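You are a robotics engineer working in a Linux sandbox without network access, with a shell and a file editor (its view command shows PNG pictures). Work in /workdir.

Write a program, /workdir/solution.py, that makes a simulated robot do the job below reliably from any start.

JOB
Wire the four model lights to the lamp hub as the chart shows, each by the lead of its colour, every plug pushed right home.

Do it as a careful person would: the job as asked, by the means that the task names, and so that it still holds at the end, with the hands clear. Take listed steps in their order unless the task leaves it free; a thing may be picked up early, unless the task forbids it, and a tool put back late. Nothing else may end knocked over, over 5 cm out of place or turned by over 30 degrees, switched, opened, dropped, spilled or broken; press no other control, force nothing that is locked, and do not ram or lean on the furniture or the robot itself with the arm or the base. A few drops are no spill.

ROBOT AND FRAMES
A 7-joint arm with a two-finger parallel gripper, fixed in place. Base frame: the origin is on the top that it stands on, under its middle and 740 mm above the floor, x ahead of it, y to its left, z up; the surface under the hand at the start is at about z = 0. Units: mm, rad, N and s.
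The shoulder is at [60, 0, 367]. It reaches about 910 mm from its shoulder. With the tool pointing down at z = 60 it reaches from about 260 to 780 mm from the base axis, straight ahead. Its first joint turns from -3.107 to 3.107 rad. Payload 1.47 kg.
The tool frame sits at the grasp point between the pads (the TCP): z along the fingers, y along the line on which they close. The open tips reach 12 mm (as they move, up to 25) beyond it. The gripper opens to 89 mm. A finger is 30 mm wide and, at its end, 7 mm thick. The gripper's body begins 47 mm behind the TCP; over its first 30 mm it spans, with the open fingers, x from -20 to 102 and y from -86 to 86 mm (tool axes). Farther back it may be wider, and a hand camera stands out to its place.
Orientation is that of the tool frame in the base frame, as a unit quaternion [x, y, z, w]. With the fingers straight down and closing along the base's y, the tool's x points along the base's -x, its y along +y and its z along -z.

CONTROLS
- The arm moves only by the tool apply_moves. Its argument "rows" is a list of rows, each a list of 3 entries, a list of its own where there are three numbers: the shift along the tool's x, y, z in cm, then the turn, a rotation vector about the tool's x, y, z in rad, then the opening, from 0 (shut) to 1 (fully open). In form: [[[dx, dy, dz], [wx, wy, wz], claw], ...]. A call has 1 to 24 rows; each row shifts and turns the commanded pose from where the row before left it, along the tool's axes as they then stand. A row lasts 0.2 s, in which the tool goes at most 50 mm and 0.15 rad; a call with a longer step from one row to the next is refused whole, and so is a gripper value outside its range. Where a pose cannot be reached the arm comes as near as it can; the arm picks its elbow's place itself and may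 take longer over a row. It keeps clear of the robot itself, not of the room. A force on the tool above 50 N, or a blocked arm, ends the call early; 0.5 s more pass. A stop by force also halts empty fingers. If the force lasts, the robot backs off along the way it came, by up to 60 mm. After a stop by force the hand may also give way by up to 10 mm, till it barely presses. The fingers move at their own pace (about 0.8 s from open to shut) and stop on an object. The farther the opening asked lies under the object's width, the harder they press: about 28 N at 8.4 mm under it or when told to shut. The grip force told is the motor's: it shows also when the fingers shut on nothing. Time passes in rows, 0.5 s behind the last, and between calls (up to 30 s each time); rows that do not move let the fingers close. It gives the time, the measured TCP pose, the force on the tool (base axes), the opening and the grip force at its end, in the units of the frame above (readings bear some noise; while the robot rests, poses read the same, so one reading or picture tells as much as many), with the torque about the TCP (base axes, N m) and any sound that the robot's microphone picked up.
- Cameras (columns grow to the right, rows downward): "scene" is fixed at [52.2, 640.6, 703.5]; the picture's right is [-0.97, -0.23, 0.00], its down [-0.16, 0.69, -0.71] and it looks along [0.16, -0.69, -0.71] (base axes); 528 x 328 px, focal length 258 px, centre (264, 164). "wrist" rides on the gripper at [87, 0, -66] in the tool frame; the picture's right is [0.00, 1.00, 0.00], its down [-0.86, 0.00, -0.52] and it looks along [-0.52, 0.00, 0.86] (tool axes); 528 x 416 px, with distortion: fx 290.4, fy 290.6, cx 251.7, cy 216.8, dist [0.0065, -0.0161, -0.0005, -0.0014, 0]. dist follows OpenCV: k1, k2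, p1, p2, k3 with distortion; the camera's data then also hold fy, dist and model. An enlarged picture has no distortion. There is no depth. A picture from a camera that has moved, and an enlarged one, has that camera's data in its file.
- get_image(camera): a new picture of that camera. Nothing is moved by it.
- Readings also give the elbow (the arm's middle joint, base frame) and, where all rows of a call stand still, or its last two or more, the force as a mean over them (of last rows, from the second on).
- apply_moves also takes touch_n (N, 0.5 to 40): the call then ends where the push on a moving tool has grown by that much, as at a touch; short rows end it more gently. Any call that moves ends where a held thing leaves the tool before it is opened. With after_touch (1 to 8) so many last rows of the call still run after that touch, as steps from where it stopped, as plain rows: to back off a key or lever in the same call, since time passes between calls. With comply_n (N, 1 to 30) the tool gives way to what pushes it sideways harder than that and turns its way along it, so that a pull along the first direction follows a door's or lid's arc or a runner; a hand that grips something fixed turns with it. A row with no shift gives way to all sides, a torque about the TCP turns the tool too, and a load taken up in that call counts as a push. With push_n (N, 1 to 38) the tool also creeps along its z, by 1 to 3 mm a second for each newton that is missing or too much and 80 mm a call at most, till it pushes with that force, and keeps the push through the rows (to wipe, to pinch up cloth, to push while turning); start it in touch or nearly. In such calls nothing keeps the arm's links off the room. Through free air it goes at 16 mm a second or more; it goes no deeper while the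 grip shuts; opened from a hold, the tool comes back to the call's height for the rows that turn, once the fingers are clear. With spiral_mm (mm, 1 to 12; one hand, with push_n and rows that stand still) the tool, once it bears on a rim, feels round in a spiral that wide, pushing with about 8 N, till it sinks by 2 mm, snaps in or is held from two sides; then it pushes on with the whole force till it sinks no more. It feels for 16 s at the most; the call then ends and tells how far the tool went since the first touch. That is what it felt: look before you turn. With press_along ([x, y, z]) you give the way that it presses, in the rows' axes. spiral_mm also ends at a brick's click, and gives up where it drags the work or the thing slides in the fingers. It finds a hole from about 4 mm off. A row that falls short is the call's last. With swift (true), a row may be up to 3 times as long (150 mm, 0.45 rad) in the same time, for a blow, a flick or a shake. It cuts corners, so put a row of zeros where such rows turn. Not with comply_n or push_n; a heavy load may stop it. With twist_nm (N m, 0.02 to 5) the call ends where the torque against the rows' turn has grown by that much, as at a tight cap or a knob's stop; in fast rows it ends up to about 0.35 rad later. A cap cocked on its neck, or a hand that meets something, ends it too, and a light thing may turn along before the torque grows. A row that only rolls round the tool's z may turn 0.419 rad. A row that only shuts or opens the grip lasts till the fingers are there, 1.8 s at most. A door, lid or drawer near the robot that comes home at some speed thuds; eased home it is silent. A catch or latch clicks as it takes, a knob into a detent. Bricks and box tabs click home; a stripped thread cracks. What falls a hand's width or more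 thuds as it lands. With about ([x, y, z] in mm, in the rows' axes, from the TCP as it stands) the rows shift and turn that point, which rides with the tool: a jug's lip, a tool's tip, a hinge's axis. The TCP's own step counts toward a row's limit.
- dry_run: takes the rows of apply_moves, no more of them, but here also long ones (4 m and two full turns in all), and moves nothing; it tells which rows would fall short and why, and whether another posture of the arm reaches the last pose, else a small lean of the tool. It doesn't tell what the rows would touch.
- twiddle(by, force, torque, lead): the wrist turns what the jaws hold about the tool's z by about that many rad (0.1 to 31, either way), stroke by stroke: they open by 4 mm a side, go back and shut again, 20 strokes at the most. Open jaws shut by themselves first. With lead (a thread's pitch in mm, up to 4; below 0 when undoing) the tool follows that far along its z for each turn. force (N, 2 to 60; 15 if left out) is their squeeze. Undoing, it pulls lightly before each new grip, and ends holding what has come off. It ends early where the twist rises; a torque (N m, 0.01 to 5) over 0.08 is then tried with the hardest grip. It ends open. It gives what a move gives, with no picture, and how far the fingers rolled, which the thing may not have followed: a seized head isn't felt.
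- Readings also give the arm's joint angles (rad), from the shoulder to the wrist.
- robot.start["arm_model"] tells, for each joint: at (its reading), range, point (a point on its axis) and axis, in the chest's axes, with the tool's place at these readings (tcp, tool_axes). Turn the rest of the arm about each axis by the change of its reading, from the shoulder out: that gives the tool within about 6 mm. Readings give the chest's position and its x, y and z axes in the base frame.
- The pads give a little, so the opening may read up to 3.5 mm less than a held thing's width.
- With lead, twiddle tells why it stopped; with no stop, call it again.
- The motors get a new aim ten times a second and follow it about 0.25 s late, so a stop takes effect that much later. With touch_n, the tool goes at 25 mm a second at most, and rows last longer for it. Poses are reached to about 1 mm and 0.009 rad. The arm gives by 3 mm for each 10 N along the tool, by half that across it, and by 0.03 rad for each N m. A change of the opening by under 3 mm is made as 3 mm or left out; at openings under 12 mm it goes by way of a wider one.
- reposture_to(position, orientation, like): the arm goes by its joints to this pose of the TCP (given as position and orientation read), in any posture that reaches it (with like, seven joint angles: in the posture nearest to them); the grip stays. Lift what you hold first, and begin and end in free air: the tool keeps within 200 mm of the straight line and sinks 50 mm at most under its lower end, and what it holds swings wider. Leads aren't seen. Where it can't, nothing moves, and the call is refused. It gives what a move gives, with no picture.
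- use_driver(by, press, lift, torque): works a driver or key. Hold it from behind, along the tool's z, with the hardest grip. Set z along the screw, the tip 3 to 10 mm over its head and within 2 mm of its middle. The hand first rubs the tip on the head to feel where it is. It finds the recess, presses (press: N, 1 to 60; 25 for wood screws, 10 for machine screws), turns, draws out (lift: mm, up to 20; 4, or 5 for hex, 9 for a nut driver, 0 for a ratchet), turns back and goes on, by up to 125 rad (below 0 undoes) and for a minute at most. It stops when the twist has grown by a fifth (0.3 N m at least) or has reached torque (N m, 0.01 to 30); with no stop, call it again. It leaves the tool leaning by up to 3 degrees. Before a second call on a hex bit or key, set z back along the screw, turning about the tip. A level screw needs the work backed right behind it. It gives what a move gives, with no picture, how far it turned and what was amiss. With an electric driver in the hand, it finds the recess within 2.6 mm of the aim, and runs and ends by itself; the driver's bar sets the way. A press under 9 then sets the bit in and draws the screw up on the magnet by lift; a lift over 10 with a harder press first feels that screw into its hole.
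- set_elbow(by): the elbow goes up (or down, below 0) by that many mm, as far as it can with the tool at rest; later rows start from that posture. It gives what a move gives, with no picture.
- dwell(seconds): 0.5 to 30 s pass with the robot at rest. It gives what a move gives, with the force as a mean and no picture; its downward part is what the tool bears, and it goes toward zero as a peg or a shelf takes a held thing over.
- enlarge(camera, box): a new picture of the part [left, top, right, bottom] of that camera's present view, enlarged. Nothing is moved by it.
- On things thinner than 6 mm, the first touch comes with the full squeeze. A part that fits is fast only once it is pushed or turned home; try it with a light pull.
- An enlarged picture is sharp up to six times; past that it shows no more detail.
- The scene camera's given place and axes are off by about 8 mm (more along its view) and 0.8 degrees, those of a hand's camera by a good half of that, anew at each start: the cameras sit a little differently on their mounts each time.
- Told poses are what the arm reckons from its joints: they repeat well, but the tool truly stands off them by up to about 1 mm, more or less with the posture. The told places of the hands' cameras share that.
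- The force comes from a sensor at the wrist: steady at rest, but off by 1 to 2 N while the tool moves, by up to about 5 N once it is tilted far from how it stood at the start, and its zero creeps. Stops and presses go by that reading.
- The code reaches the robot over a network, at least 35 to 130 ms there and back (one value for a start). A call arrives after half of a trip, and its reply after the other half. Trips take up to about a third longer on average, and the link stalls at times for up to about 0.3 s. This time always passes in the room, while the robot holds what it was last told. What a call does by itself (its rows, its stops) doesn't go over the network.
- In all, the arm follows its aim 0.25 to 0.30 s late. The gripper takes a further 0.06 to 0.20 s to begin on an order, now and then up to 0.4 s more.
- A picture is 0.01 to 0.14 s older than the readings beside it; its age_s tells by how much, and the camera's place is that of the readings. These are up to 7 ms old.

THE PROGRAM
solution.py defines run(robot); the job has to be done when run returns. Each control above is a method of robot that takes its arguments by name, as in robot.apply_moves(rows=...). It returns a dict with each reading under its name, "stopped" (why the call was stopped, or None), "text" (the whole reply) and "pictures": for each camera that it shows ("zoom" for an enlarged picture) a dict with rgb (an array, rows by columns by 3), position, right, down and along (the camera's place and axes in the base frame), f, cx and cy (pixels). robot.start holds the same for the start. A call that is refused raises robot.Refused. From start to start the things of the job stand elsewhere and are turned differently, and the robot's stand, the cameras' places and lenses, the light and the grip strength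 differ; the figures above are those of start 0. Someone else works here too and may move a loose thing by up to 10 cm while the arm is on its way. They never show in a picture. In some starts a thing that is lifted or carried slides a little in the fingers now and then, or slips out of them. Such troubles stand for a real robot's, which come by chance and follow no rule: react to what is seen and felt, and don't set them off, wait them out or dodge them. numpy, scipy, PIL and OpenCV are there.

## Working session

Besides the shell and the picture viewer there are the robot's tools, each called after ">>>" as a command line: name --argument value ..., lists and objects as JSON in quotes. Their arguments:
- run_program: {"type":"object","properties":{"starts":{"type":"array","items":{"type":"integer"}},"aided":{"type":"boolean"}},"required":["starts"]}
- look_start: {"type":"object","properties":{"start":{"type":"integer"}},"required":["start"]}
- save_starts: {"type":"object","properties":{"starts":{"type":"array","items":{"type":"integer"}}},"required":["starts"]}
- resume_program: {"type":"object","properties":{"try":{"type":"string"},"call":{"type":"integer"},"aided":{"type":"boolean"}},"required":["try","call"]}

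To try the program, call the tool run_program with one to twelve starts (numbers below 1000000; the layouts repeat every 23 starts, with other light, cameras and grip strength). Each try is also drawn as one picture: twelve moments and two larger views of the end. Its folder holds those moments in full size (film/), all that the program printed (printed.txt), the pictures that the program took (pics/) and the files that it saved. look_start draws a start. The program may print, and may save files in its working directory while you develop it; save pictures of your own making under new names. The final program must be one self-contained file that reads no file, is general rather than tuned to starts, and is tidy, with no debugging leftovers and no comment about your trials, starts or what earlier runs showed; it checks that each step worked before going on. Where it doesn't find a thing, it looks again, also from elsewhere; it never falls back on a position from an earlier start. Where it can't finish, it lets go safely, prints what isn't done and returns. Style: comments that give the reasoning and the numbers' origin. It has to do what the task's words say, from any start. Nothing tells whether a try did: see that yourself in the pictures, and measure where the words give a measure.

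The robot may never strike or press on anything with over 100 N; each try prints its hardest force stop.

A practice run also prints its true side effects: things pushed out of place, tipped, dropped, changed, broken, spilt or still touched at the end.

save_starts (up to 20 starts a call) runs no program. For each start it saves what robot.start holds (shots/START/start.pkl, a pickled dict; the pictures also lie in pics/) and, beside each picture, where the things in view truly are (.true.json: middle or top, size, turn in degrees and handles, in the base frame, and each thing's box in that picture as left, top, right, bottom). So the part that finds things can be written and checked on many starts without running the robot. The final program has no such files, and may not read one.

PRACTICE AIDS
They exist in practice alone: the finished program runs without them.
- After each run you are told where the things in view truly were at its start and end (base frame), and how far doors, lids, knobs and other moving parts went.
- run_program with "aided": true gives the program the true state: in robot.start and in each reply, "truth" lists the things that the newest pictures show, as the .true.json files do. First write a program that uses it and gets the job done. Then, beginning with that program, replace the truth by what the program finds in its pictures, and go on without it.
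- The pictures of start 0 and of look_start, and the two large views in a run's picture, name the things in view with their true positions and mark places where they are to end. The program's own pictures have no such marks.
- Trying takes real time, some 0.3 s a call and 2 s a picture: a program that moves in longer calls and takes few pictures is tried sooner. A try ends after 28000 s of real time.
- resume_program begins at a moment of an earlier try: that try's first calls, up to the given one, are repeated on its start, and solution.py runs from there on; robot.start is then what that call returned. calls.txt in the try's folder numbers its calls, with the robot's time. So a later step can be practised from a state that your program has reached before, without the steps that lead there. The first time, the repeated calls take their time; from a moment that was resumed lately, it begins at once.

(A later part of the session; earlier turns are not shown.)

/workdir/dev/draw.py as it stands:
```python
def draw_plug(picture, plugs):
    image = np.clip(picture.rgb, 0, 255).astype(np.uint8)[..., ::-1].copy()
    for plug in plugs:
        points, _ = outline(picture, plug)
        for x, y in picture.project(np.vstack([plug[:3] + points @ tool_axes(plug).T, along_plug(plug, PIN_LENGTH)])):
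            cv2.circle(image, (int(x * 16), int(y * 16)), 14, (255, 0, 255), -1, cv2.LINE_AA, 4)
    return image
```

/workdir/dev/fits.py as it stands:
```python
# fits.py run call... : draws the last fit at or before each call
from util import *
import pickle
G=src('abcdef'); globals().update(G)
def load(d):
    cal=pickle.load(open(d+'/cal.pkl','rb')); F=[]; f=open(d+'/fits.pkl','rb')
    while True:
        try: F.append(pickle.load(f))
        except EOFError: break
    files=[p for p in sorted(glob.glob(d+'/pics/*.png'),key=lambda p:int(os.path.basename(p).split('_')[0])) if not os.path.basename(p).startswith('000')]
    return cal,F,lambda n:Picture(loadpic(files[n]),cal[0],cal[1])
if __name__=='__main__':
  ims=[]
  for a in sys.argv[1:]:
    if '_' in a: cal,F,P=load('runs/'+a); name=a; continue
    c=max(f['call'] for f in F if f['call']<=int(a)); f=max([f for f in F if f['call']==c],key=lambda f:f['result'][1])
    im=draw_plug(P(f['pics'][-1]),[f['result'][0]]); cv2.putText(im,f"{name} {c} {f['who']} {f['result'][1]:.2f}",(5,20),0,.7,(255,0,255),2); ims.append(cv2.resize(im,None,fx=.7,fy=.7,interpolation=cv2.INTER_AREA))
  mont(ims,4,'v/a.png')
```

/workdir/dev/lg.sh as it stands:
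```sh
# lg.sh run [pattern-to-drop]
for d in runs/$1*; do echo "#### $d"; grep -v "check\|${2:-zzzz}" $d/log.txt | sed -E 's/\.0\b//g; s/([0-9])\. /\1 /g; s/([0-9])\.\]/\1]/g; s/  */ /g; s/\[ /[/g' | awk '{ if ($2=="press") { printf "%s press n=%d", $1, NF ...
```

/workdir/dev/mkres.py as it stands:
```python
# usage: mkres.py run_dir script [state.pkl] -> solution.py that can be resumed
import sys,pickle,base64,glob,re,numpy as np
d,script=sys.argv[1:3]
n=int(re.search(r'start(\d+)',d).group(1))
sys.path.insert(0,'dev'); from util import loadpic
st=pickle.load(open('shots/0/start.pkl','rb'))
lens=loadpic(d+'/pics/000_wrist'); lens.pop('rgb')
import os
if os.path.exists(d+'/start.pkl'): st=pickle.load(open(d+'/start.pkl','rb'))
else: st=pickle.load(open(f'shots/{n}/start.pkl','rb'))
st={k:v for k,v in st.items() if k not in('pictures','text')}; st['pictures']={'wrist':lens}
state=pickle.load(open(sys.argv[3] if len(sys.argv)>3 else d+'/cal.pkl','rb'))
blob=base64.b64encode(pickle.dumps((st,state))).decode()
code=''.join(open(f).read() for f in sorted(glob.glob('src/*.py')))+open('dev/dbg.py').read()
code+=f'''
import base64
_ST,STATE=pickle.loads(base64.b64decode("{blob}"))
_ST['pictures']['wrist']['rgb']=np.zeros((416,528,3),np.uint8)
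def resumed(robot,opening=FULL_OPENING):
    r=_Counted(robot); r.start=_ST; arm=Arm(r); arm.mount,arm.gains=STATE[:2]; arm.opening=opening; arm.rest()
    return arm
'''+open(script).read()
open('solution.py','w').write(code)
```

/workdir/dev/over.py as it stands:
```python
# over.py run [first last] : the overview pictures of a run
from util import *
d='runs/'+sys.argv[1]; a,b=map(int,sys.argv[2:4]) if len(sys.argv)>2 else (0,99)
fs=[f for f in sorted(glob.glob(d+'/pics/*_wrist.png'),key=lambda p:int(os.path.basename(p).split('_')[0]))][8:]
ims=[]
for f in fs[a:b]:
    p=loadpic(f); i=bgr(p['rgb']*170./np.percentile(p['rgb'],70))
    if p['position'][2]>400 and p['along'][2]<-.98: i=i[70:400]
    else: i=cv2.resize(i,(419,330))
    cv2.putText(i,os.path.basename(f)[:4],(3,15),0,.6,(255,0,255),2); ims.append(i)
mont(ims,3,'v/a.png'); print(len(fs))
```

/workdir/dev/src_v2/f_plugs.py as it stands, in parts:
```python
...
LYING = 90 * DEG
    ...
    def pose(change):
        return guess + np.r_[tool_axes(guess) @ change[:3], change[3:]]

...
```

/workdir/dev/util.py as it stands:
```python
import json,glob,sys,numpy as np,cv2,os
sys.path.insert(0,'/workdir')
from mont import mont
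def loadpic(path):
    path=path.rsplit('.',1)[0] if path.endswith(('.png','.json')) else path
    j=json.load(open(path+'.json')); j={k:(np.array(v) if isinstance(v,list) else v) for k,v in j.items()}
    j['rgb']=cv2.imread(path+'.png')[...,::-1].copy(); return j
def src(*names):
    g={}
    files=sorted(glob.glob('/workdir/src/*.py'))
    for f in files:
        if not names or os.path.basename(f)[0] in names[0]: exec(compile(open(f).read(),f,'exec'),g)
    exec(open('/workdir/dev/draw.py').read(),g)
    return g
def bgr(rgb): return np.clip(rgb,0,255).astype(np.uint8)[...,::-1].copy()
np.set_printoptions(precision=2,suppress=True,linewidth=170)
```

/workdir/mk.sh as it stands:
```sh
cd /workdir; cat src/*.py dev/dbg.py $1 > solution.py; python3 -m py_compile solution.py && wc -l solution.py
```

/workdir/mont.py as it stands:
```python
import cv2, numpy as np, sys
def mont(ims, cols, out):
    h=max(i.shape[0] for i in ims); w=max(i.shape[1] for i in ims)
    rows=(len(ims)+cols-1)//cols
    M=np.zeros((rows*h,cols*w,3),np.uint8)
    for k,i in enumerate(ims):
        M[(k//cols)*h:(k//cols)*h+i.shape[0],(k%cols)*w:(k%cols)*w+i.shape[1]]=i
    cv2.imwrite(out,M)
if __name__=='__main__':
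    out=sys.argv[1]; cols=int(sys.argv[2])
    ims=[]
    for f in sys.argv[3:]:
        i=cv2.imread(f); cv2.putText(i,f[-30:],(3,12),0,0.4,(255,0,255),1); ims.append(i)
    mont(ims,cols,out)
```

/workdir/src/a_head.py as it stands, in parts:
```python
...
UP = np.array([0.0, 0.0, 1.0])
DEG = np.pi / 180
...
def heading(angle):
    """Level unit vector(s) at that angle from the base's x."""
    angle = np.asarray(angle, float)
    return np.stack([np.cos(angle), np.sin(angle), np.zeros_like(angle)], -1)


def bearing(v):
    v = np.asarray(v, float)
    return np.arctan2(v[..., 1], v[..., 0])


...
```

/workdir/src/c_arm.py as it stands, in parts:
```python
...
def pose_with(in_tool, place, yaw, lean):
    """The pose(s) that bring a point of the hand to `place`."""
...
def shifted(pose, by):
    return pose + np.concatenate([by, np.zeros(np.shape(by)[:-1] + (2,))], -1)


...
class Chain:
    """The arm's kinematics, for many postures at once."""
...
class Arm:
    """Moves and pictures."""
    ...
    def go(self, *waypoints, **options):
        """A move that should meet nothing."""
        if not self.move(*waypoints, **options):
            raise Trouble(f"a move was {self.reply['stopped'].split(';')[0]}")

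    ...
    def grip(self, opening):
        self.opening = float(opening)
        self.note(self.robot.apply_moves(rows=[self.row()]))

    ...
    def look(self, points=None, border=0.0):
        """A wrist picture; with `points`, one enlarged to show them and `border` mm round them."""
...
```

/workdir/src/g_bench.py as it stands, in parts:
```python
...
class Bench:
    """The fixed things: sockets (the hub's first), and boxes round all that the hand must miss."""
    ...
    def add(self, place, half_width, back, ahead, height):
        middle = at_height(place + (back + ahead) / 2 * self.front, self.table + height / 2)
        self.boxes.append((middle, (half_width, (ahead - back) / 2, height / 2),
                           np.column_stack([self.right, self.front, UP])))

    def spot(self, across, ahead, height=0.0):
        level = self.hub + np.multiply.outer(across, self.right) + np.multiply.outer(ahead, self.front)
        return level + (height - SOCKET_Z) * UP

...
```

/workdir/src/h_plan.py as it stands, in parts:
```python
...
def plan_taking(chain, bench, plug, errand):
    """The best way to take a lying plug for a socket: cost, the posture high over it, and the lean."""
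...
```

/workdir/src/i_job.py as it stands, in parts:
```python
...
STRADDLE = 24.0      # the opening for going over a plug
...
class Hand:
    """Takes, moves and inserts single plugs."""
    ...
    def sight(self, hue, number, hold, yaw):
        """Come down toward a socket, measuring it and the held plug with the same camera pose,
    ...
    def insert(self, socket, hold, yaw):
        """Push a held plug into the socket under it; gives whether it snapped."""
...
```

```bash
cd /workdir && cat > dev/t14.py <<'E'
from util import *
import pickle,time
G=src('abcdefgh'); G['log']=print; globals().update(G)
ch=Chain(pickle.load(open('shots/0/start.pkl','rb')))
def bench(x,y,f):
    front=heading(f*DEG); right=np.cross(UP,front)
    return Bench(np.array([[x,y,28]+right*a for a in (-60,-20,20,60,-300,-185,185,300)]),front)
from multiprocessing import Pool
LI=[6,4,7,5]
def line(a):
    L,lead,u,v=a; b=bench(*L); s=''
    for k in range(4): b.add(b.sockets[k],8,-8,8,65)
    for y in range(-80,81,20):
        c,q,lean=plan_taking(ch,b,np.r_[b.spot(u,v,6.5),bearing(b.front)+y*DEG,LYING],Errand(b.sockets[LI[lead]],b.sockets[lead],True))
        s+='.' if c>=100 else str(min(int(c),9))
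    return s
if __name__=='__main__':
  with Pool(os.cpu_count()) as P:
    for L in ((460,-155,90),(460,-55,90),(560,-155,90),(560,-55,90),(472,319,135)):
      for n in range(4):
        print(L,n,' | '.join(' '.join(P.map(line,[(L,n,u,v) for u in (-80,0,80)])) for v in (130,195)),flush=True)
E
time python3 dev/t14.py
```

```text
(460, -155, 90) 0 .33....35 .5.....2. ......43. | 232114124 ..4111113 ....2101.
(460, -155, 90) 1 .23....24 .4.....2. ......33. | 121113123 ..3111102 ..8.2100.
(460, -155, 90) 2 .54....46 .5.....3. ......55. | 333225235 ..4222224 ..8.3222.
(460, -155, 90) 3 .23....24 .5.....2. ......32. | 441113123 ..4111102 ....2100.
(460, -55, 90) 0 233....23 .......21 ......323 | 2.2113124 ..4211111 ....41111
(460, -55, 90) 1 344....23 6......21 ......313 | 232113113 ..4211101 ....41000
(460, -55, 90) 2 2.5....46 6......44 ......549 | 474325336 ...333334 ....33344
(460, -55, 90) 3 163....23 .......21 ......313 | 412113113 ..4211101 ....21000
(560, -155, 90) 0 213...... .2.....4. .3....32. | 111113... 22111113. ..3311002
(560, -155, 90) 1 324...... .3.....3. .5....32. | 222214... 33221113. ..4421101
(560, -155, 90) 2 213...... .2.....4. .3....32. | 111113... 12111113. .72311012
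(560, -155, 90) 3 213...... .2.....4. .3....31. | 211113... 22111112. ..2311002
(560, -55, 90) 0 023...... 03.....3. 2.....321 | 001113... 22211113. ..4411002
(560, -55, 90) 1 234...... 23.....3. 3.....321 | 222214... 34321113. ..5421111
(560, -55, 90) 2 023...... 12.....3. 2.....322 | 101113... 13211113. ..3311012
(560, -55, 90) 3 123...... 13.....2. 2.....311 | 112113... 22211112. ..4311001
(472, 319, 135) 0 023...... 12.....4. ......322 | 001113... 31211113. 663311002
(472, 319, 135) 1 234...... 43.....4. ......322 | 222224... 43322224. 6.4422112
(472, 319, 135) 2 023...... 12.....4. ......322 | 001113... 32211114. ..3311002
(472, 319, 135) 3 123...... 12.....4. ......311 | 111113... 31211113. 9.3311001
real	3m23.135s
user	5m1.034s
sys	0m0.292s
```

```bash
cd /workdir && sh mk.sh && python3 -m pyflakes solution.py 2>/dev/null | head; python3 -c "import solution"
```

```text
1465 solution.py
```

>>> run_program --starts '[26,27,28]'

```text
start 26: the program ran to its end; ended at 1197 s after 775 calls; force stops 0; side effects: none; picture: runs/022_start26/film.png
truly, at the start (base frame, mm): blue lead middle [246.0, 294.0, 4.0]; blue plug middle [338.0, 390.0, 7.0], turned 27.0 degrees; blue plug middle [357.0, 345.0, 7.0], turned 68.0 degrees; red lead middle [209.0, 197.0, 2.0]; red plug middle [254.0, 324.0, 7.0], turned 68.0 degrees; red plug middle [292.0, 293.0, 7.0], turned 55.0 degrees; yellow lead middle [501.0, 519.0, 2.0]; yellow plug middle [397.0, 433.0, 7.0], turned 15.0 degrees; yellow plug middle [439.0, 408.0, 7.0], turned 76.0 degrees; green lead middle [519.0, 574.0, 4.0]; green plug middle [388.0, 552.0, 7.0], turned 148.0 degrees; green plug middle [408.0, 508.0, 7.0], turned -169.0 degrees; wiring chart middle [621.0,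 171.0, 133.0], turned -135.0 degrees; pencil middle [198.0, -127.0, 4.0], turned -115.0 degrees
truly, at the end (base frame, mm): blue lead middle [543.0, 417.0, 46.0]; blue plug middle [682.0, 534.0, 42.0], turned 5.0 degrees; blue plug middle [484.0, 336.0, 42.0], turned -87.0 degrees; red lead middle [507.0, 387.0, 54.0]; red plug middle [428.0, 279.0, 42.0], turned -66.0 degrees; red plug middle [602.0, 452.0, 42.0], turned 145.0 degrees; yellow lead middle [432.0, 315.0, 48.0]; yellow plug middle [340.0, 191.0, 42.0], turned 145.0 degrees; yellow plug middle [513.0, 364.0, 42.0], turned 125.0 degrees; green lead middle [393.0, 176.0, 64.0]; green plug middle [258.0, 111.0, 42.0], turned 125.0 degrees; green plug middle [456.0, 308.0, 42.0], turned 155.0 degrees; wiring chart middle [621.0, 171.0, 133.0], turned -135.0 degrees
TROUBLE 0 0 the plug is not seen to lie flat on the table
TROUBLE 0 0 the plug is not seen to lie flat on the table
TROUBLE 0 6 the plug is not seen to lie flat on the table
TROUBLE 0 6 the plug is not seen to lie flat on the table
TROUBLE 3 3 the plug is not seen to lie flat on the table
TROUBLE 3 5 the plug is no longer where it was
TROUBLE 3 5 no loose plug of the lead is in view

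start 27: the program ran to its end; ended at 1147 s after 653 calls; force stops 0; side effects: none; picture: runs/022_start27/film.png
truly, at the start (base frame, mm): blue lead middle [271.0, -11.0, 2.0]; blue plug middle [393.0, 33.0, 7.0], turned 130.0 degrees; blue plug middle [401.0, -15.0, 7.0], turned -134.0 degrees; red lead middle [332.0, 58.0, 2.0]; red plug middle [448.0, 116.0, 7.0], turned 67.0 degrees; red plug middle [462.0, 70.0, 7.0], turned -86.0 degrees; yellow lead middle [697.0, -10.0, 2.0]; yellow plug middle [564.0, 10.0, 7.0], turned -71.0 degrees; yellow plug middle [573.0, -38.0, 7.0], turned 28.0 degrees; green lead middle [589.0, 44.0, 2.0]; green plug middle [498.0, 23.0, 7.0], turned 156.0 degrees; green plug middle [485.0, -24.0, 7.0], turned 89.0 degrees
truly, at the end (base frame, mm): blue lead middle [618.0, -147.0, 81.0]; blue plug middle [760.0, -106.0, 42.0], turned -90.0 degrees; blue plug middle [480.0, -105.0, 42.0], turned -100.0 degrees; red lead middle [516.0, -154.0, 62.0]; red plug middle [645.0, -105.0, 42.0], turned -100.0 degrees; red plug middle [400.0, -105.0, 42.0], turned -149.0 degrees; yellow lead middle [401.0, -155.0, 55.0]; yellow plug middle [275.0, -105.0, 42.0], turned 71.0 degrees; yellow plug middle [520.0, -105.0, 42.0], turned 120.0 degrees; green lead middle [314.0, -159.0, 90.0]; green plug middle [440.0, -105.0, 42.0], turned 110.0 degrees; green plug middle [160.0, -105.0, 42.0], turned 30.0 degrees; wiring chart middle [460.0, -319.0, 133.0], turned -180.0 degrees
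TROUBLE 3 5 no safe way to the socket was found
TROUBLE 2 7 the plug has shifted in the fingers

start 28: the program ran to its end; ended at 1101 s after 622 calls; force stops 0; side effects: none; picture: runs/022_start28/film.png
truly, at the start (base frame, mm): blue lead middle [247.0, 49.0, 2.0]; blue plug middle [375.0, 6.0, 7.0], turned -29.0 degrees; blue plug middle [345.0, -32.0, 7.0], turned -16.0 degrees; red lead middle [335.0, -10.0, 4.0]; red plug middle [441.0, 62.0, 7.0], turned 33.0 degrees; red plug middle [461.0, 18.0, 7.0], turned 43.0 degrees; yellow lead middle [677.0, -16.0, 2.0]; yellow plug middle [545.0, 11.0, 7.0], turned 178.0 degrees; yellow plug middle [552.0, -38.0, 7.0], turned 26.0 degrees; green lead middle [687.0, 125.0, 2.0]; green plug middle [553.0, 109.0, 7.0], turned 117.0 degrees; green plug middle [575.0, 65.0, 7.0], turned 135.0 degrees; wiring chart middle [439.0, -307.0, 133.0], turned 180.0 degrees
truly, at the end (base frame, mm): blue lead middle [618.0, -154.0, 68.0]; blue plug middle [760.0, -106.0, 42.0], turned -91.0 degrees; blue plug middle [480.0, -105.0, 42.0], turned -101.0 degrees; red lead middle [519.0, -149.0, 65.0]; red plug middle [645.0, -106.0, 42.0], turned -90.0 degrees; red plug middle [400.0, -105.0, 42.0], turned -151.0 degrees; yellow lead middle [400.0, -128.0, 63.0]; yellow plug middle [275.0, -105.0, 42.0], turned 50.0 degrees; yellow plug middle [520.0, -105.0, 45.0], turned 142.0 degrees; green lead middle [297.0, -143.0, 67.0]; green plug middle [160.0, -105.0, 42.0], turned 19.0 degrees; green plug middle [440.0, -105.0, 42.0], turned 99.0 degrees; wiring chart middle [439.0, -307.0, 133.0], turned 180.0 degrees
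TROUBLE 0 0 the plug is not seen to lie flat on the table
TROUBLE 0 0 a move was stopped in row 2: the held thing left the tool
Not done: the lead of port 1 is not home in the hub.
```

```bash
cd /workdir && sh dev/lg.sh 022_start28 "sight\|hold" 200 | head -60; python3 dev/over.py 022_start28 1 19
```

```text
#### runs/022_start28
[32] cal [1.7 -0.5 -2.5] [459.7 -105.7 28.4] [52 -138 131 3] [6 4 7 5]
[32] == 0 0
[37] loose [532 9 6] [178 88] 0.93 True [0 0.3 0.3 0.8 0.8 1.8 2.2]
[38] loose [539 -39 5] [179 91] 0.95 True [120 119 0.3 120.5 0.8 1.8 120.6]
[38] plan [100] None
[38] moving 2.04 20 3.141592653589793 [361 100] [179 150]
[45] found [537.1 -38.2 6 ] [178 90] 1
[60] loose [360 101 5] [154 90] 1 True [0 0.3 0.3 0.8 0.8 1.8 2.2]
[61] loose [527 8 4] [223 88] 1 True [0 0.3 0.3 1.2 0.8 1.8 2.7]
[61] plan [4.3 0.8] 60
[68] found [360.2 101.3 6 ] [154 77] 0.96
[68] TROUBLE 0 0 the plug is not seen to lie flat on the table
[72] == 0 0
[77] loose [360 101 5] [154 90] 1 True [0 0.3 0.3 0.8 0.8 1.8 2.2]
[78] loose [527 8 4] [223 87] 1 True [0 0.3 0.3 1.2 0.8 1.8 2.7]
[78] plan [4.3] 52
[78] moving 1.75 17 3.141592653589793 [500 69] [223 150]
[85] found [525.5 7.4 5.2] [222 94] 1
[100] loose [502 63 5] [168 88] 1 True [0 0.3 0.3 0.8 0.8 1.9 2.2]
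[101] loose [360 101 5] [155 90] 1 True [0 0.3 0.3 0.8 0.8 1.8 2.2]
[101] plan [2.2 1 ] 60
[108] found [359.9 101.5 6.4] [154 82] 0.94
[114] insert 0.84 [154 140 96]
[125] covers [[0, 0.09, 0.09], [0, 0, 0], [0, 0, 0], [0, 0, 0]]
[138] press n=11 4.4:17/1 4.1:21/1 3.6:23/0 3.1:27/2
[142] seated [-0 -0.1 3.1] 1 False
[157] press n=13 1.5:30/2 1.5:30/0 1.5:35/2 0.7:40/3
[159] TROUBLE 0 0 a move was stopped in row 2: the held thing left the tool
[163] == 0 6
[168] loose [501 77 6] [130 90] 1 True [0 0.3 0.3 0.8 0.8 1.8 2.2]
[168] plan [2.8] 45
[175] found [500.9 79.2 5.7] [130 88] 0.92
[181] insert 1.23 [130 50 -0]
[203] press n=8 3.6:10/0 2.5:11/0 0.3:11/0S -0.9:13/1
[207] seated [-0.1 0 -0.4] 1 True
[210] == 3 3
[215] loose [473 24 6] [33 91] 1 True [0 0.3 0.3 0.8 0.8 1.8 2.2]
[216] loose [454 69 6] [33 90] 1 True [0 0.3 0.3 0.8 0.8 1.8 2.2]
[216] plan [5.9] 45
[223] found [472.3 23.6 6.9] [31 89] 0.8
[229] insert 1.66 [32 30 73]
[251] press n=9 5:14/1 4.2:18/1 1.1:14/1S 0.2:17/1
[255] seated [-0.2 0.3 -0 ] 1 True
[258] == 3 5
[263] loose [453 68 6] [33 90] 1 True [0 0.3 0.3 0.8 0.8 1.8 2.2]
[263] plan [100] None
[263] moving 1.68 6 3.141592653589793 [381 100] [33 110]
[270] found [453 70.2 5.6] [33 91] 1
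[285] loose [384 100 6] [107 89] 1 True [0 0.3 0.3 0.8 0.8 1.8 2.2]
[285] plan [0.7] 60
[292] found [383.3 100.2 6.5] [107 89] 0.97
[298] insert 0.22 [107 90 180]
[310] covers [[0, 0, 0], [0, 0, 0], [0, 0, 0], [0.02, 0.09, 0.07]]
[325] press n=13 5:19/1 4.7:21/1 1.1:17/2S 0.7:22/2
[329] seated [-0.1 0 0.4] 0.97 True
[332] == 2 2
[337] loose [541 103 4] [197 93] 0.93 True [0 0.3 0.3 0.8 0.8 1.8 2.2]
[338] loose [563 60 4] [197 92] 0.93 True [0 0.3 0.3 0.8 0.8 1.8 2.2]
[338] plan [100] None
20
```

View /workdir/v/a.png

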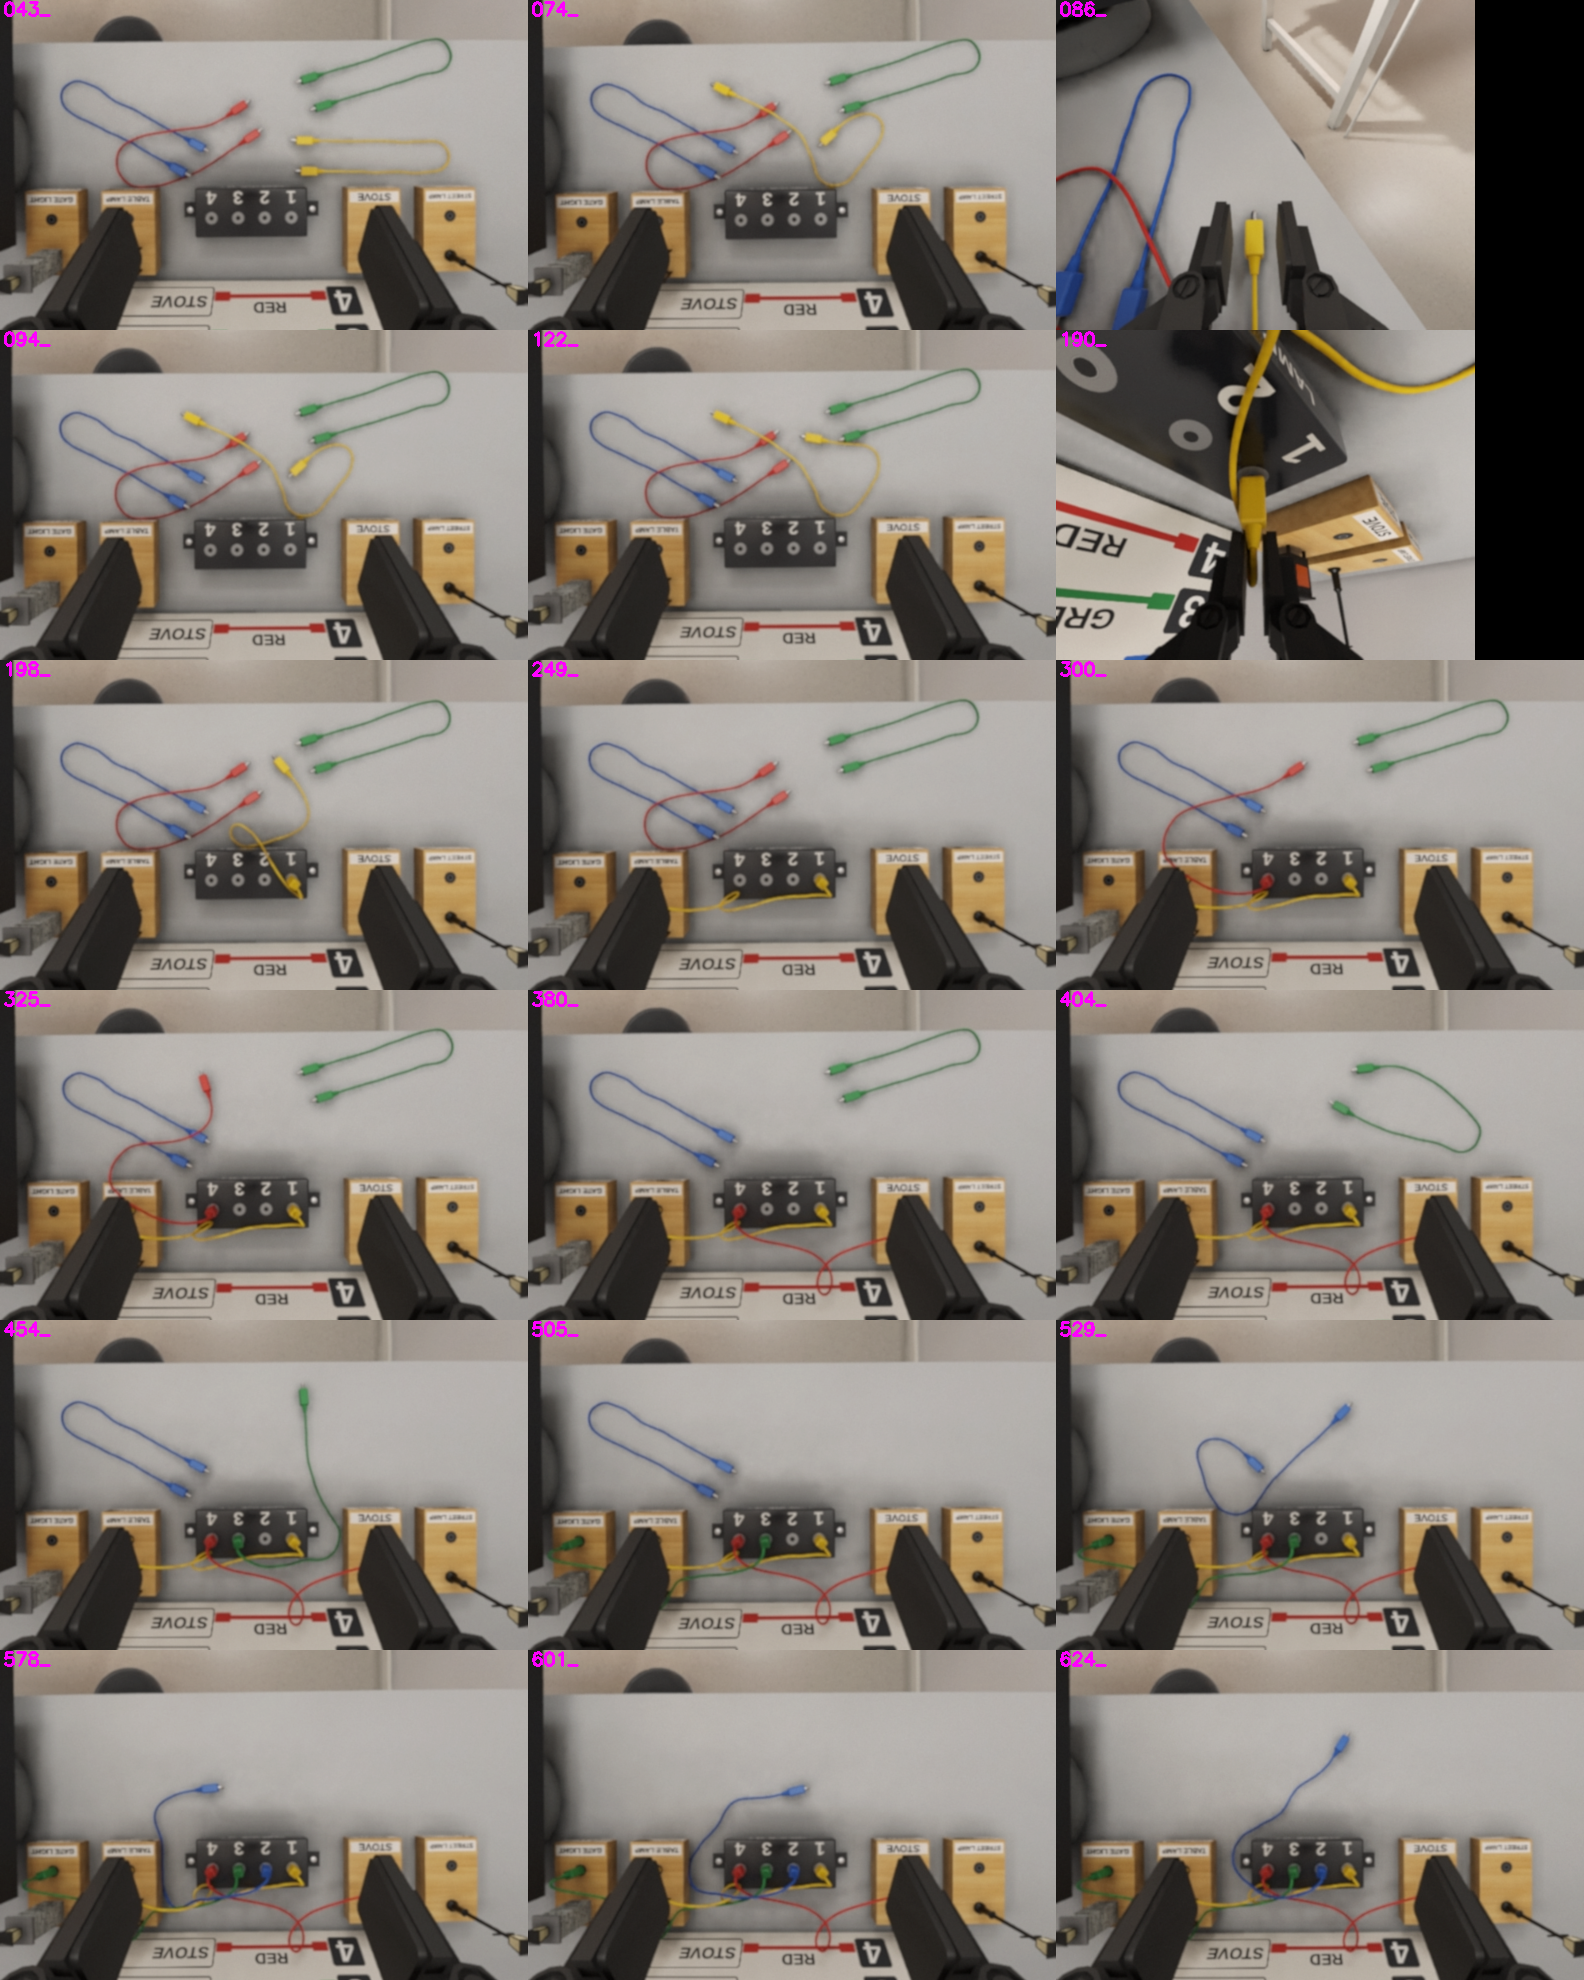

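```bash
cd /workdir && cp v/a.png v/o.png; python3 dev/fits.py 022_start28 68 113 125 142 022_start27 $(grep TROUBLE runs/022_start27/log.txt | tr -d '[' | cut -d']' -f1 | tr '\n' ' ') 022_start26 $(grep TROUBLE runs/022_start26/log.txt | tr -d '[' | cut -d']' -f1 | head -6| tr '\n' ' '); cp v/a.png v/b.png; cp v/o.png v/a.png; grep -B4 TROUBLE runs/022_start2[67]/log.txt | cut -d/ -f2- | cut -c9-170 | sed 's/log.txt//'
```

```text
t26/-[60] loose [326. 467.   5.] [159.  89.] 1.0 True [0.  0.3 0.3 0.8 0.8 1.8 2.2]
t26/-[61] loose [388. 422.   5.] [235.  89.] 0.94 False [0.4 0.7 1.1 0.8 1.4 2.2 2.2]
t26/-[61] plan [0.8] 60
t26/-[68] found [326.8 466.4   6.2] [158.  80.] 0.95
t26/:[68] TROUBLE 0 0 the plug is not seen to lie flat on the table

t26/-[100] loose [321. 469.   5.] [158.  88.] 1.0 True [0.  0.3 0.3 0.8 0.8 1.8 2.2]
t26/-[101] loose [388. 422.   5.] [235.  88.] 0.93 False [0.4 0.6 1.  0.8 1.5 2.2 2.2]
t26/-[101] plan [0.8] 60
t26/-[108] found [322.5 468.8   5.5] [158.  80.] 0.95
t26/:[108] TROUBLE 0 0 the plug is not seen to lie flat on the table

t26/-[117] loose [321. 469.   5.] [158.  88.] 1.0 True [0.  0.3 0.3 0.8 0.8 1.8 2.2]
t26/-[118] loose [388. 422.   5.] [235.  88.] 0.93 False [0.4 0.6 1.  0.8 1.5 2.2 2.2]
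t26/-[118] plan [0.4] 60
t26/-[125] found [322.4 468.9   6. ] [158.  79.] 0.96
t26/:[125] TROUBLE 0 6 the plug is not seen to lie flat on the table

t26/-[157] loose [322. 469.   5.] [158.  89.] 1.0 True [0.  0.3 0.3 0.8 0.8 1.8 2.2]
t26/-[158] loose [388. 422.   5.] [235.  88.] 0.93 False [0.4 0.7 1.1 0.8 1.4 2.3 2.2]
t26/-[158] plan [0.4] 60
t26/-[165] found [323.2 468.7   6.6] [157.  81.] 0.96
t26/:[165] TROUBLE 0 6 the plug is not seen to lie flat on the table

t26/-[197] loose [295. 442.   6.] [119.  87.] 1.0 True [0.  0.3 0.3 0.8 0.8 1.9 2.2]
t26/-[198] loose [296. 308.   5.] [77. 92.] 0.88 False [1.7 2.  2.  2.2 2.5 3.5 3.2]
t26/-[198] plan [1.8] 52
t26/-[205] found [296.2 441.    4.9] [119.  76.] 0.94
t26/:[205] TROUBLE 3 3 the plug is not seen to lie flat on the table

t26/-[281] == 3 5
t26/-[295] loose [291. 280.   6.] [257.  89.] 0.72 False [1.9 2.  2.2 2.4 2.7 3.  3.9]
t26/-[295] plan [] None
t26/-[295] moving 2.64 1 3.141592653589793 [253. 397.] [257. 175.]
t26/:[300] TROUBLE 3 5 the plug is no longer where it was
t26/-[304] == 3 5
t26/:[324] TROUBLE 3 5 no loose plug of the lead is in view

t27/-[249] loose [460. 125.   6.] [44. 90.] 1.0 True [0.  0.3 0.3 0.8 0.8 1.8 2.2]
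t27/-[249] plan [5.5] 60
t27/-[256] found [459.9 125.1   6.4] [44. 87.] 0.97
t27/-[261] hold 0.2 12.8 [-0.   0.4  0.1] [-1.1  0.4 38.2] 29.6 1.0
t27/:[261] TROUBLE 3 5 no safe way to the socket was found

t27/-[427] hold 0.0 12.8 [-0.   0.7  0.1] [ 3.9  0.7 40. ] 38.2 0.9
t27/-[428] insert 2.38 [56. 30.  0.]
t27/-[440] sight [-1.7 -0.7  0.4] 2 [-0.   0.  -0.1] 0.53
t27/-[440] SLID [-0.5  0.1  0. ] 0.7 0.48
t27/:[440] TROUBLE 2 7 the plug has shifted in the fingers
```

View /workdir/v/b.png

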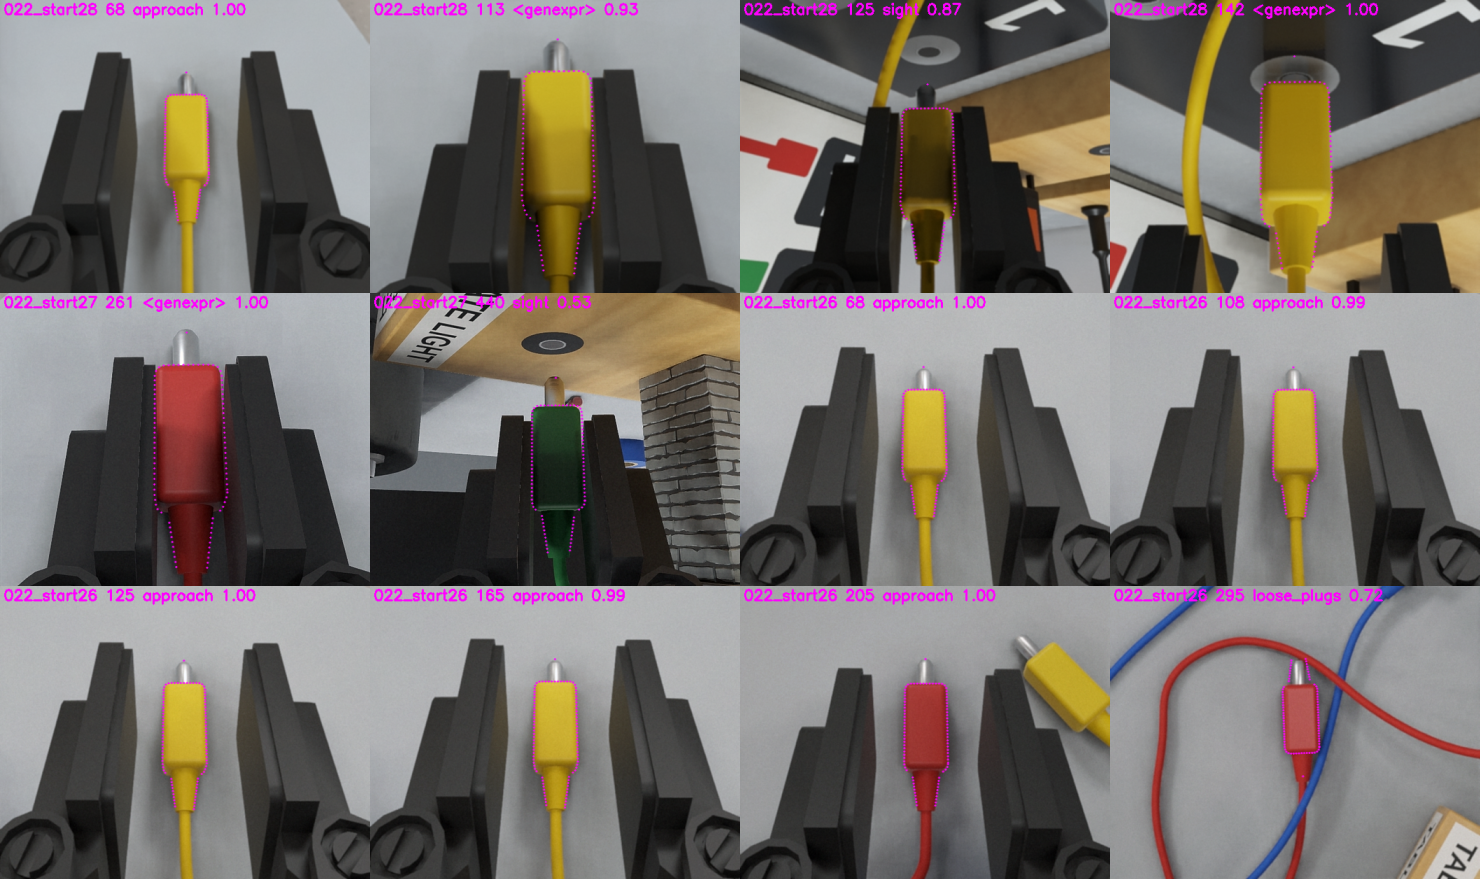

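```bash
cd /workdir && grep "press\|hold\|sight\|seated" runs/022_start28/log.txt | head -6; echo; for d in runs/022_*; do echo $d; grep "press" $d/log.txt | cut -d' ' -f1,3-; done; ls runs/022_start28/pics | sed -n 150,175p | tr '\n' ' '; sed -n 138,162p runs/022_start28/calls.txt | cut -c1-200
```

```text
[113] hold 0.2 13.1 [0.  0.3 0.5] [-0.3  0.3 39.6] 29.8 0.93
[125] sight [ 0.6  1.  -0.1] 2 [-0.   0.5 -0.2] 0.87
[138] press 9.4:-0/0 8.6:1/1 7.4:4/2 6.5:6/1 5.2:9/2 4.8:12/2 4.7:14/1 4.4:17/1 4.1:21/1 3.6:23/0 3.1:27/2
[142] seated [-0.  -0.1  3.1] 1.0 False
[157] press 3.9:0/0 3.7:4/1 3.5:8/1 3.4:10/0 3.1:13/1 3.0:16/2 2.1:18/1 1.9:22/1 1.8:26/1 1.5:30/2 1.5:30/0 1.5:35/2 0.7:40/3
[180] hold 0.1 13.1 [-0.   0.6 -0.1] [ 6.6  0.6 38.5] 45.3 1.0

runs/022_start26
[274] 9.2:0/0 8.0:3/1 7.0:5/1 6.2:9/3 5.3:10/1 4.6:13/2 4.3:15/0 3.3:19/2 -0.2:13/2S -0.6:17/1
[368] 10.0:0/1 9.4:3/1 8.6:5/2 8.0:8/1 7.5:9/1 7.1:12/1 5.6:15/2 5.4:17/1 5.2:19/1 2.4:17/1S 1.3:19/1
[444] 10.0:1/1 8.8:3/2 8.0:4/1 7.4:5/2 7.2:6/1 6.5:8/3 6.1:7/1 5.7:10/2 4.6:12/4 4.4:12/1 2.1:11/2S 0.8:12/1 0.8:12/3 0.8:12/1 0.8:15/1
[516] 9.2:1/0 8.1:2/0 6.8:3/1 5.5:5/2 4.6:7/1 3.7:10/1 3.4:13/2 1.2:13/1 -0.1:15/1S -0.5:16/1
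[559] 9.1:-0/0 8.0:4/2 7.9:7/1 7.8:14/1
[566] 10.3:0/0 8.6:2/0 8.5:8/1 8.5:15/1
[579] 10.4:0/0 8.3:0/0 7.4:4/1 5.3:6/1 4.3:8/1 3.4:13/2 2.8:17/2 2.3:21/2 -1.0:19/1S -1.3:25/3
[650] 9.8:1/1 9.6:5/1 9.5:7/2 9.4:10/2 9.4:13/2
[664] 10.0:1/0 8.5:3/1 7.8:5/0 7.0:7/1 6.7:9/1 5.6:12/3 5.3:12/1 4.6:17/4 4.5:17/1 1.4:15/2S 1.0:20/2
[712] 9.6:0/0 8.5:4/0 7.4:6/1 6.1:8/1 5.5:11/1 5.0:15/3 2.2:11/1S 1.4:14/1 1.3:19/2
[764] 9.3:0/0 7.9:2/1 7.3:3/1 6.0:6/2 5.6:5/2 4.9:9/2 4.4:10/2 3.9:12/1 3.6:12/0 1.7:14/1 1.5:16/2 0.7:18/2S -0.2:19/1
runs/022_start27
[97] 10.1:0/0 8.7:2/1 7.5:4/0 6.7:6/1 5.7:9/2 5.1:12/2 4.6:14/1 4.1:16/0 1.3:14/1S 0.5:17/0
[166] 10.2:-0/1 8.3:1/3 6.4:4/2 5.0:6/1 3.3:6/1 1.4:7/1S 0.3:10/1 0.3:18/2
[237] 8.8:0/1 7.4:3/1 6.6:4/1 5.5:8/1 4.6:10/1 4.0:12/1 2.2:14/0 -0.0:14/1S -0.5:16/1
[332] 8.9:0/1 8.4:1/1 7.3:4/2 6.2:5/2 5.6:7/1 4.7:9/2 4.5:11/1 3.9:13/1 1.1:10/2S 0.2:13/1 0.1:16/2
[403] 9.8:1/2 8.8:3/3 7.7:4/2 6.7:6/1 5.3:9/2 5.0:12/1 2.6:9/1S 1.1:14/3 0.9:17/1
[517] 9.3:-0/0 7.5:2/1 6.0:3/0 4.7:7/0 3.6:9/0 1.4:8/1 -0.3:10/1S -0.4:17/1
[590] 9.5:1/2 8.3:3/2 7.2:6/2 6.4:7/1 5.9:10/2 5.6:15/2 5.4:16/1 4.7:20/1 4.3:22/1 1.2:20/0S 0.8:26/2
[642] 8.9:0/1 7.7:3/2 6.9:5/2 6.1:7/1 6.1:7/0 5.4:10/1 5.0:10/1 4.5:13/2 4.1:15/1 4.0:16/0 3.5:18/2 -0.1:16/1S -0.3:19/2
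runs/022_start28
[138] 9.4:-0/0 8.6:1/1 7.4:4/2 6.5:6/1 5.2:9/2 4.8:12/2 4.7:14/1 4.4:17/1 4.1:21/1 3.6:23/0 3.1:27/2
[157] 3.9:0/0 3.7:4/1 3.5:8/1 3.4:10/0 3.1:13/1 3.0:16/2 2.1:18/1 1.9:22/1 1.8:26/1 1.5:30/2 1.5:30/0 1.5:35/2 0.7:40/3
[203] 9.0:0/0 7.6:1/1 5.9:3/1 4.9:7/0 3.6:10/0 2.5:11/0 0.3:11/0S -0.9:13/1
[251] 10.2:0/1 8.6:3/1 7.4:5/1 6.5:8/1 5.7:11/1 5.0:14/1 4.2:18/1 1.1:14/1S 0.2:17/1
[325] 10.0:-0/0 8.8:3/2 8.1:4/1 7.3:6/0 6.9:9/2 6.2:11/1 6.0:14/1 5.7:15/2 5.3:17/1 5.0:19/1 4.7:21/1 1.1:17/2S 0.7:22/2
[396] 9.3:2/2 8.2:4/3 7.2:6/0 6.2:8/1 5.3:12/2 5.0:14/1 2.2:13/0 0.6:12/1S 0.5:17/1
[444] 9.4:-0/0 8.2:3/1 7.1:6/1 5.9:9/2 4.9:15/1 4.2:19/1 3.0:19/2 -0.3:19/3S -0.4:27/5
[515] 9.6:1/2 8.2:3/2 7.4:4/0 6.3:6/1 5.6:8/0 4.6:12/1 1.2:10/1S 0.7:13/1 0.4:16/1
[611] 10.2:1/1 9.4:3/1 8.6:4/2 8.1:5/1 7.3:8/2 6.9:9/1 6.2:12/2 6.2:12/1 5.7:14/0 5.0:17/2 5.0:18/0 1.6:17/0S 1.4:17/1
380_wrist.png 381_zoom.json 381_zoom.png 382_zoom.json 382_zoom.png 387_zoom.json 387_zoom.png 389_zoom.json 389_zoom.png 404_wrist.json 404_wrist.png 405_zoom.json 405_zoom.png 406_zoom.json 406_zoom.png 411_zoom.json 411_zoom.png 414_zoom.json 414_zoom.png 419_zoom.json 419_zoom.png 427_zoom.json 427_zoom.png 429_zoom.json 429_zoom.png 431_zoom.json 138 231.4 s apply_moves
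139 232.5 s apply_moves
140 233.6 s apply_moves
141 235.3 s apply_moves
142 235.5 s enlarge
143 237.9 s apply_moves
144 239.2 s apply_moves
145 240.3 s apply_moves
146 241.4 s apply_moves
147 242.5 s apply_moves
148 243.6 s apply_moves
149 244.7 s apply_moves
150 245.9 s apply_moves
151 247.0 s apply_moves
152 248.1 s apply_moves
153 249.2 s apply_moves
154 250.3 s apply_moves
155 251.4 s apply_moves
156 252.5 s apply_moves
157 254.5 s apply_moves
158 256.1 s apply_moves
159 257.4 s apply_moves
160 257.6 s get_image
161 258.7 s apply_moves
162 260.2 s apply_moves
```

```bash
cd /workdir && cat > dev/x1.py <<'E'
def run(robot):
    arm=resumed(robot,0.0)
    mount,gains,sockets,front,hues,lights=STATE[:6]
    bench=Bench(sockets,front); hand=Hand(arm,bench,hues)
    hold=(np.array([-0.3,0.3,39.6]),29.8*DEG); yaw=arm.yaw
    _n=Arm.nudge
    M0=[None]
    def nudge(self,shift,turn=np.zeros(3)):
        if M0[0] is None: M0[0]=(np.array(self.reply['moment']),self.force)
        _n(self,shift,turn)
        F=self.force-M0[0][1]; M=np.array(self.reply['moment'])-M0[0][0]
        r=self.axes@hold[0]/1000
        Mp=M-np.cross(r,F)
        B=np.column_stack([heading(yaw),heading(yaw+np.pi/2),UP])
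        print('z %.1f'%((self.tcp+self.axes@hold[0])[2]-sockets[0][2]),'F',(F@B).round(1),'Mpin',(Mp@B*1000).round(),'lean %.1f'%np.degrees(self.pose[4]),'roll %.1f'%np.degrees(self.axes[2,1]),'S' if 'snap' in self.reply['text'] else '')
    Arm.nudge=nudge
    socket,hold,cords=hand.sight(hues[0],0,hold,yaw)
    p=robot.enlarge(camera='scene',box=[120,100,300,230])
    sn=hand.insert(socket,hold,yaw)
    print('snapped',sn)
    arm.grip(STRADDLE)
    arm.go(shifted(arm.pose,-45*arm.axes[:,2]),step=15)
    arm.look(socket+15*UP,28)
    arm.go(shifted(arm.pose,60*UP))
    for y in (60,):
        arm.go(pose_with(np.array([0,0,85.]),socket+70*UP,y*DEG,-30*DEG),pose_with(np.array([0,0,85.]),socket+5*UP,y*DEG,-30*DEG))
        arm.look(socket+15*UP,28)
E
python3 dev/mkres.py runs/022_start28 dev/x1.py
```

```text
(no output)
```

>>> resume_program --try "022_start28" --call 125

```text
start 28: the program ran to its end; ended at 251 s after 29 calls; force stops 0; side effects: none; picture: runs/023_start28/film.png
truly, at the start (base frame, mm): blue lead middle [247.0, 49.0, 2.0]; blue plug middle [375.0, 6.0, 7.0], turned -29.0 degrees; blue plug middle [345.0, -32.0, 7.0], turned -16.0 degrees; red lead middle [335.0, -10.0, 4.0]; red plug middle [441.0, 62.0, 7.0], turned 33.0 degrees; red plug middle [461.0, 18.0, 7.0], turned 43.0 degrees; yellow lead middle [677.0, -16.0, 2.0]; yellow plug middle [545.0, 11.0, 7.0], turned 178.0 degrees; yellow plug middle [552.0, -38.0, 7.0], turned 26.0 degrees; green lead middle [687.0, 125.0, 2.0]; green plug middle [553.0, 109.0, 7.0], turned 117.0 degrees; green plug middle [575.0, 65.0, 7.0], turned 135.0 degrees; wiring chart middle [439.0, -307.0, 133.0], turned 180.0 degrees
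truly, at the end (base frame, mm): blue lead middle [247.0, 49.0, 2.0]; blue plug middle [375.0, 6.0, 7.0], turned -29.0 degrees; blue plug middle [345.0, -32.0, 7.0], turned -16.0 degrees; red lead middle [335.0, -10.0, 4.0]; red plug middle [441.0, 62.0, 7.0], turned -67.0 degrees; red plug middle [461.0, 18.0, 7.0], turned 45.0 degrees; yellow lead middle [498.0, -51.0, 22.0]; yellow plug middle [510.0, 68.0, 7.0], turned 64.0 degrees; yellow plug middle [519.0, -104.0, 42.0], turned 140.0 degrees; green lead middle [687.0, 125.0, 2.0]; green plug middle [553.0, 109.0, 7.0], turned 117.0 degrees; green plug middle [575.0, 65.0, 7.0], turned 84.0 degrees; wiring chart middle [439.0, -307.0, 133.0], turned 180.0 degrees
z 8.4 F [ 0.1 -0.2 -0.2] Mpin [ 23.  49. -13.] lean -30.3 roll -0.1 
z 7.9 F [0.7 0.2 2. ] Mpin [ 4. 19.  4.] lean -30.4 roll -0.1 
z 7.0 F [1.2 0.5 5. ] Mpin [ 13. -91.  -1.] lean -30.1 roll -0.1 
z 6.3 F [1.4 0.9 7.9] Mpin [-22.  -7.   7.] lean -30.2 roll 0.1 
z 5.3 F [ 1.3  0.6 10.5] Mpin [-26.   3.  21.] lean -30.5 roll 0.1 
z 4.9 F [ 1.4  0.3 13.9] Mpin [-3. -3.  5.] lean -30.9 roll -0.1 
z 4.6 F [-0.   0.6 15. ] Mpin [-11.  20.  13.] lean -30.6 roll 0.1 
z 4.1 F [ 1.6  1.4 19.3] Mpin [-2. -3. 17.] lean -30.7 roll 0.1 
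z 3.5 F [ 1.6  1.2 22.7] Mpin [  1. -46.   3.] lean -30.3 roll -0.0 
z 3.3 F [ 0.2 -0.4 24.2] Mpin [ -0. -78.   1.] lean -30.6 roll -0.2 
z 0.7 F [-1.2 -1.  20.8] Mpin [ 19. -71. -10.] lean -30.5 roll -0.0 S
z -0.3 F [ 1.   1.3 24.5] Mpin [ 37. -92.  -4.] lean -30.3 roll 0.0 
z -0.3 F [-1.1 -1.   2.2] Mpin [ 10. -65. -10.] lean -30.3 roll -0.0 
snapped True
```

```bash
cd /workdir && grep -h "sight\|SLID\|hold\|covers\|CORD\|==" runs/022_start26/log.txt | cut -c1-150; python3 dev/over.py 022_start26 10 31
```

```text
[32] == 0 0
[72] == 0 0
[112] == 0 6
[129] == 0 6
[169] == 3 3
[209] == 3 3
[250] hold 0.5 13.2 [-0.  -0.2  0.2] [-0.4 -0.2 38.7] 30.1 0.96
[262] sight [ 2.4 -2.3  0.1] 3 [-0.   0.2  0.6] 0.94
[281] == 3 5
[304] == 3 5
[325] == 1 1
[343] hold -0.6 12.9 [-0.   0.4 -0.1] [ 7.   0.4 39. ] 45.4 0.88
[355] sight [ 1.7 -1.2  0.8] 2 [-0.  -0.2 -0.2] 0.72
[375] == 1 4
[414] hold 0.3 13.2 [-0.   0.3 -0.3] [-1.1  0.3 37.6] 30.1 0.96
[427] sight [1.6 3.  0.3] 3 [-0.   0.5 -0.3] 0.68
[451] == 2 2
[492] hold -0.1 13.2 [-0.  -0.1 -0.2] [ 3.2 -0.1 39.2] 37.7 0.76
[504] sight [ 3.  -0.4  0.6] 3 [-0.   0.9 -0.6] 0.57
[504] SLID [-3.9  0.7  0.7] 1.6 0.8
[523] == 2 7
[540] hold 0.0 13.2 [-0.  -0.2 -0.7] [-1.2 -0.2 38. ] 30.4 0.84
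[553] sight [ 2.3 -2.6  1.6] 3 [-0.   0.  -1.2] 0.54
[553] SLID [-4.4  0.6  0.7] 2.3 0.89
[590] == 0 0
[631] hold 0.2 12.9 [-0.   0.2 -0.6] [-0.8  0.2 38.1] 30.0 0.99
[643] sight [ 2.3 -0.7 -0.1] 3 [-0.   0.3  0.1] 0.83
[671] == 0 6
[688] hold 0.0 12.9 [-0.   0.3 -0.2] [-0.4  0.3 38.5] 30.3 0.97
[701] sight [ 2.9 -2.   0.6] 3 [-0.  -0.2  0. ] 0.89
[719] == 3 5
[736] hold 0.0 13.2 [-0.   0.2 -0.5] [ 2.7  0.2 39. ] 37.5 0.96
[749] sight [1.8 1.3 0.5] 3 [-0.  -0.2 -0. ] 0.96
[749] covers [[0.0, 0.0, 0.0], [0.0, 0.0, 0.0], [0.0, 0.0, 0.0], [0.0, 0.07, 0.03]]
38
```

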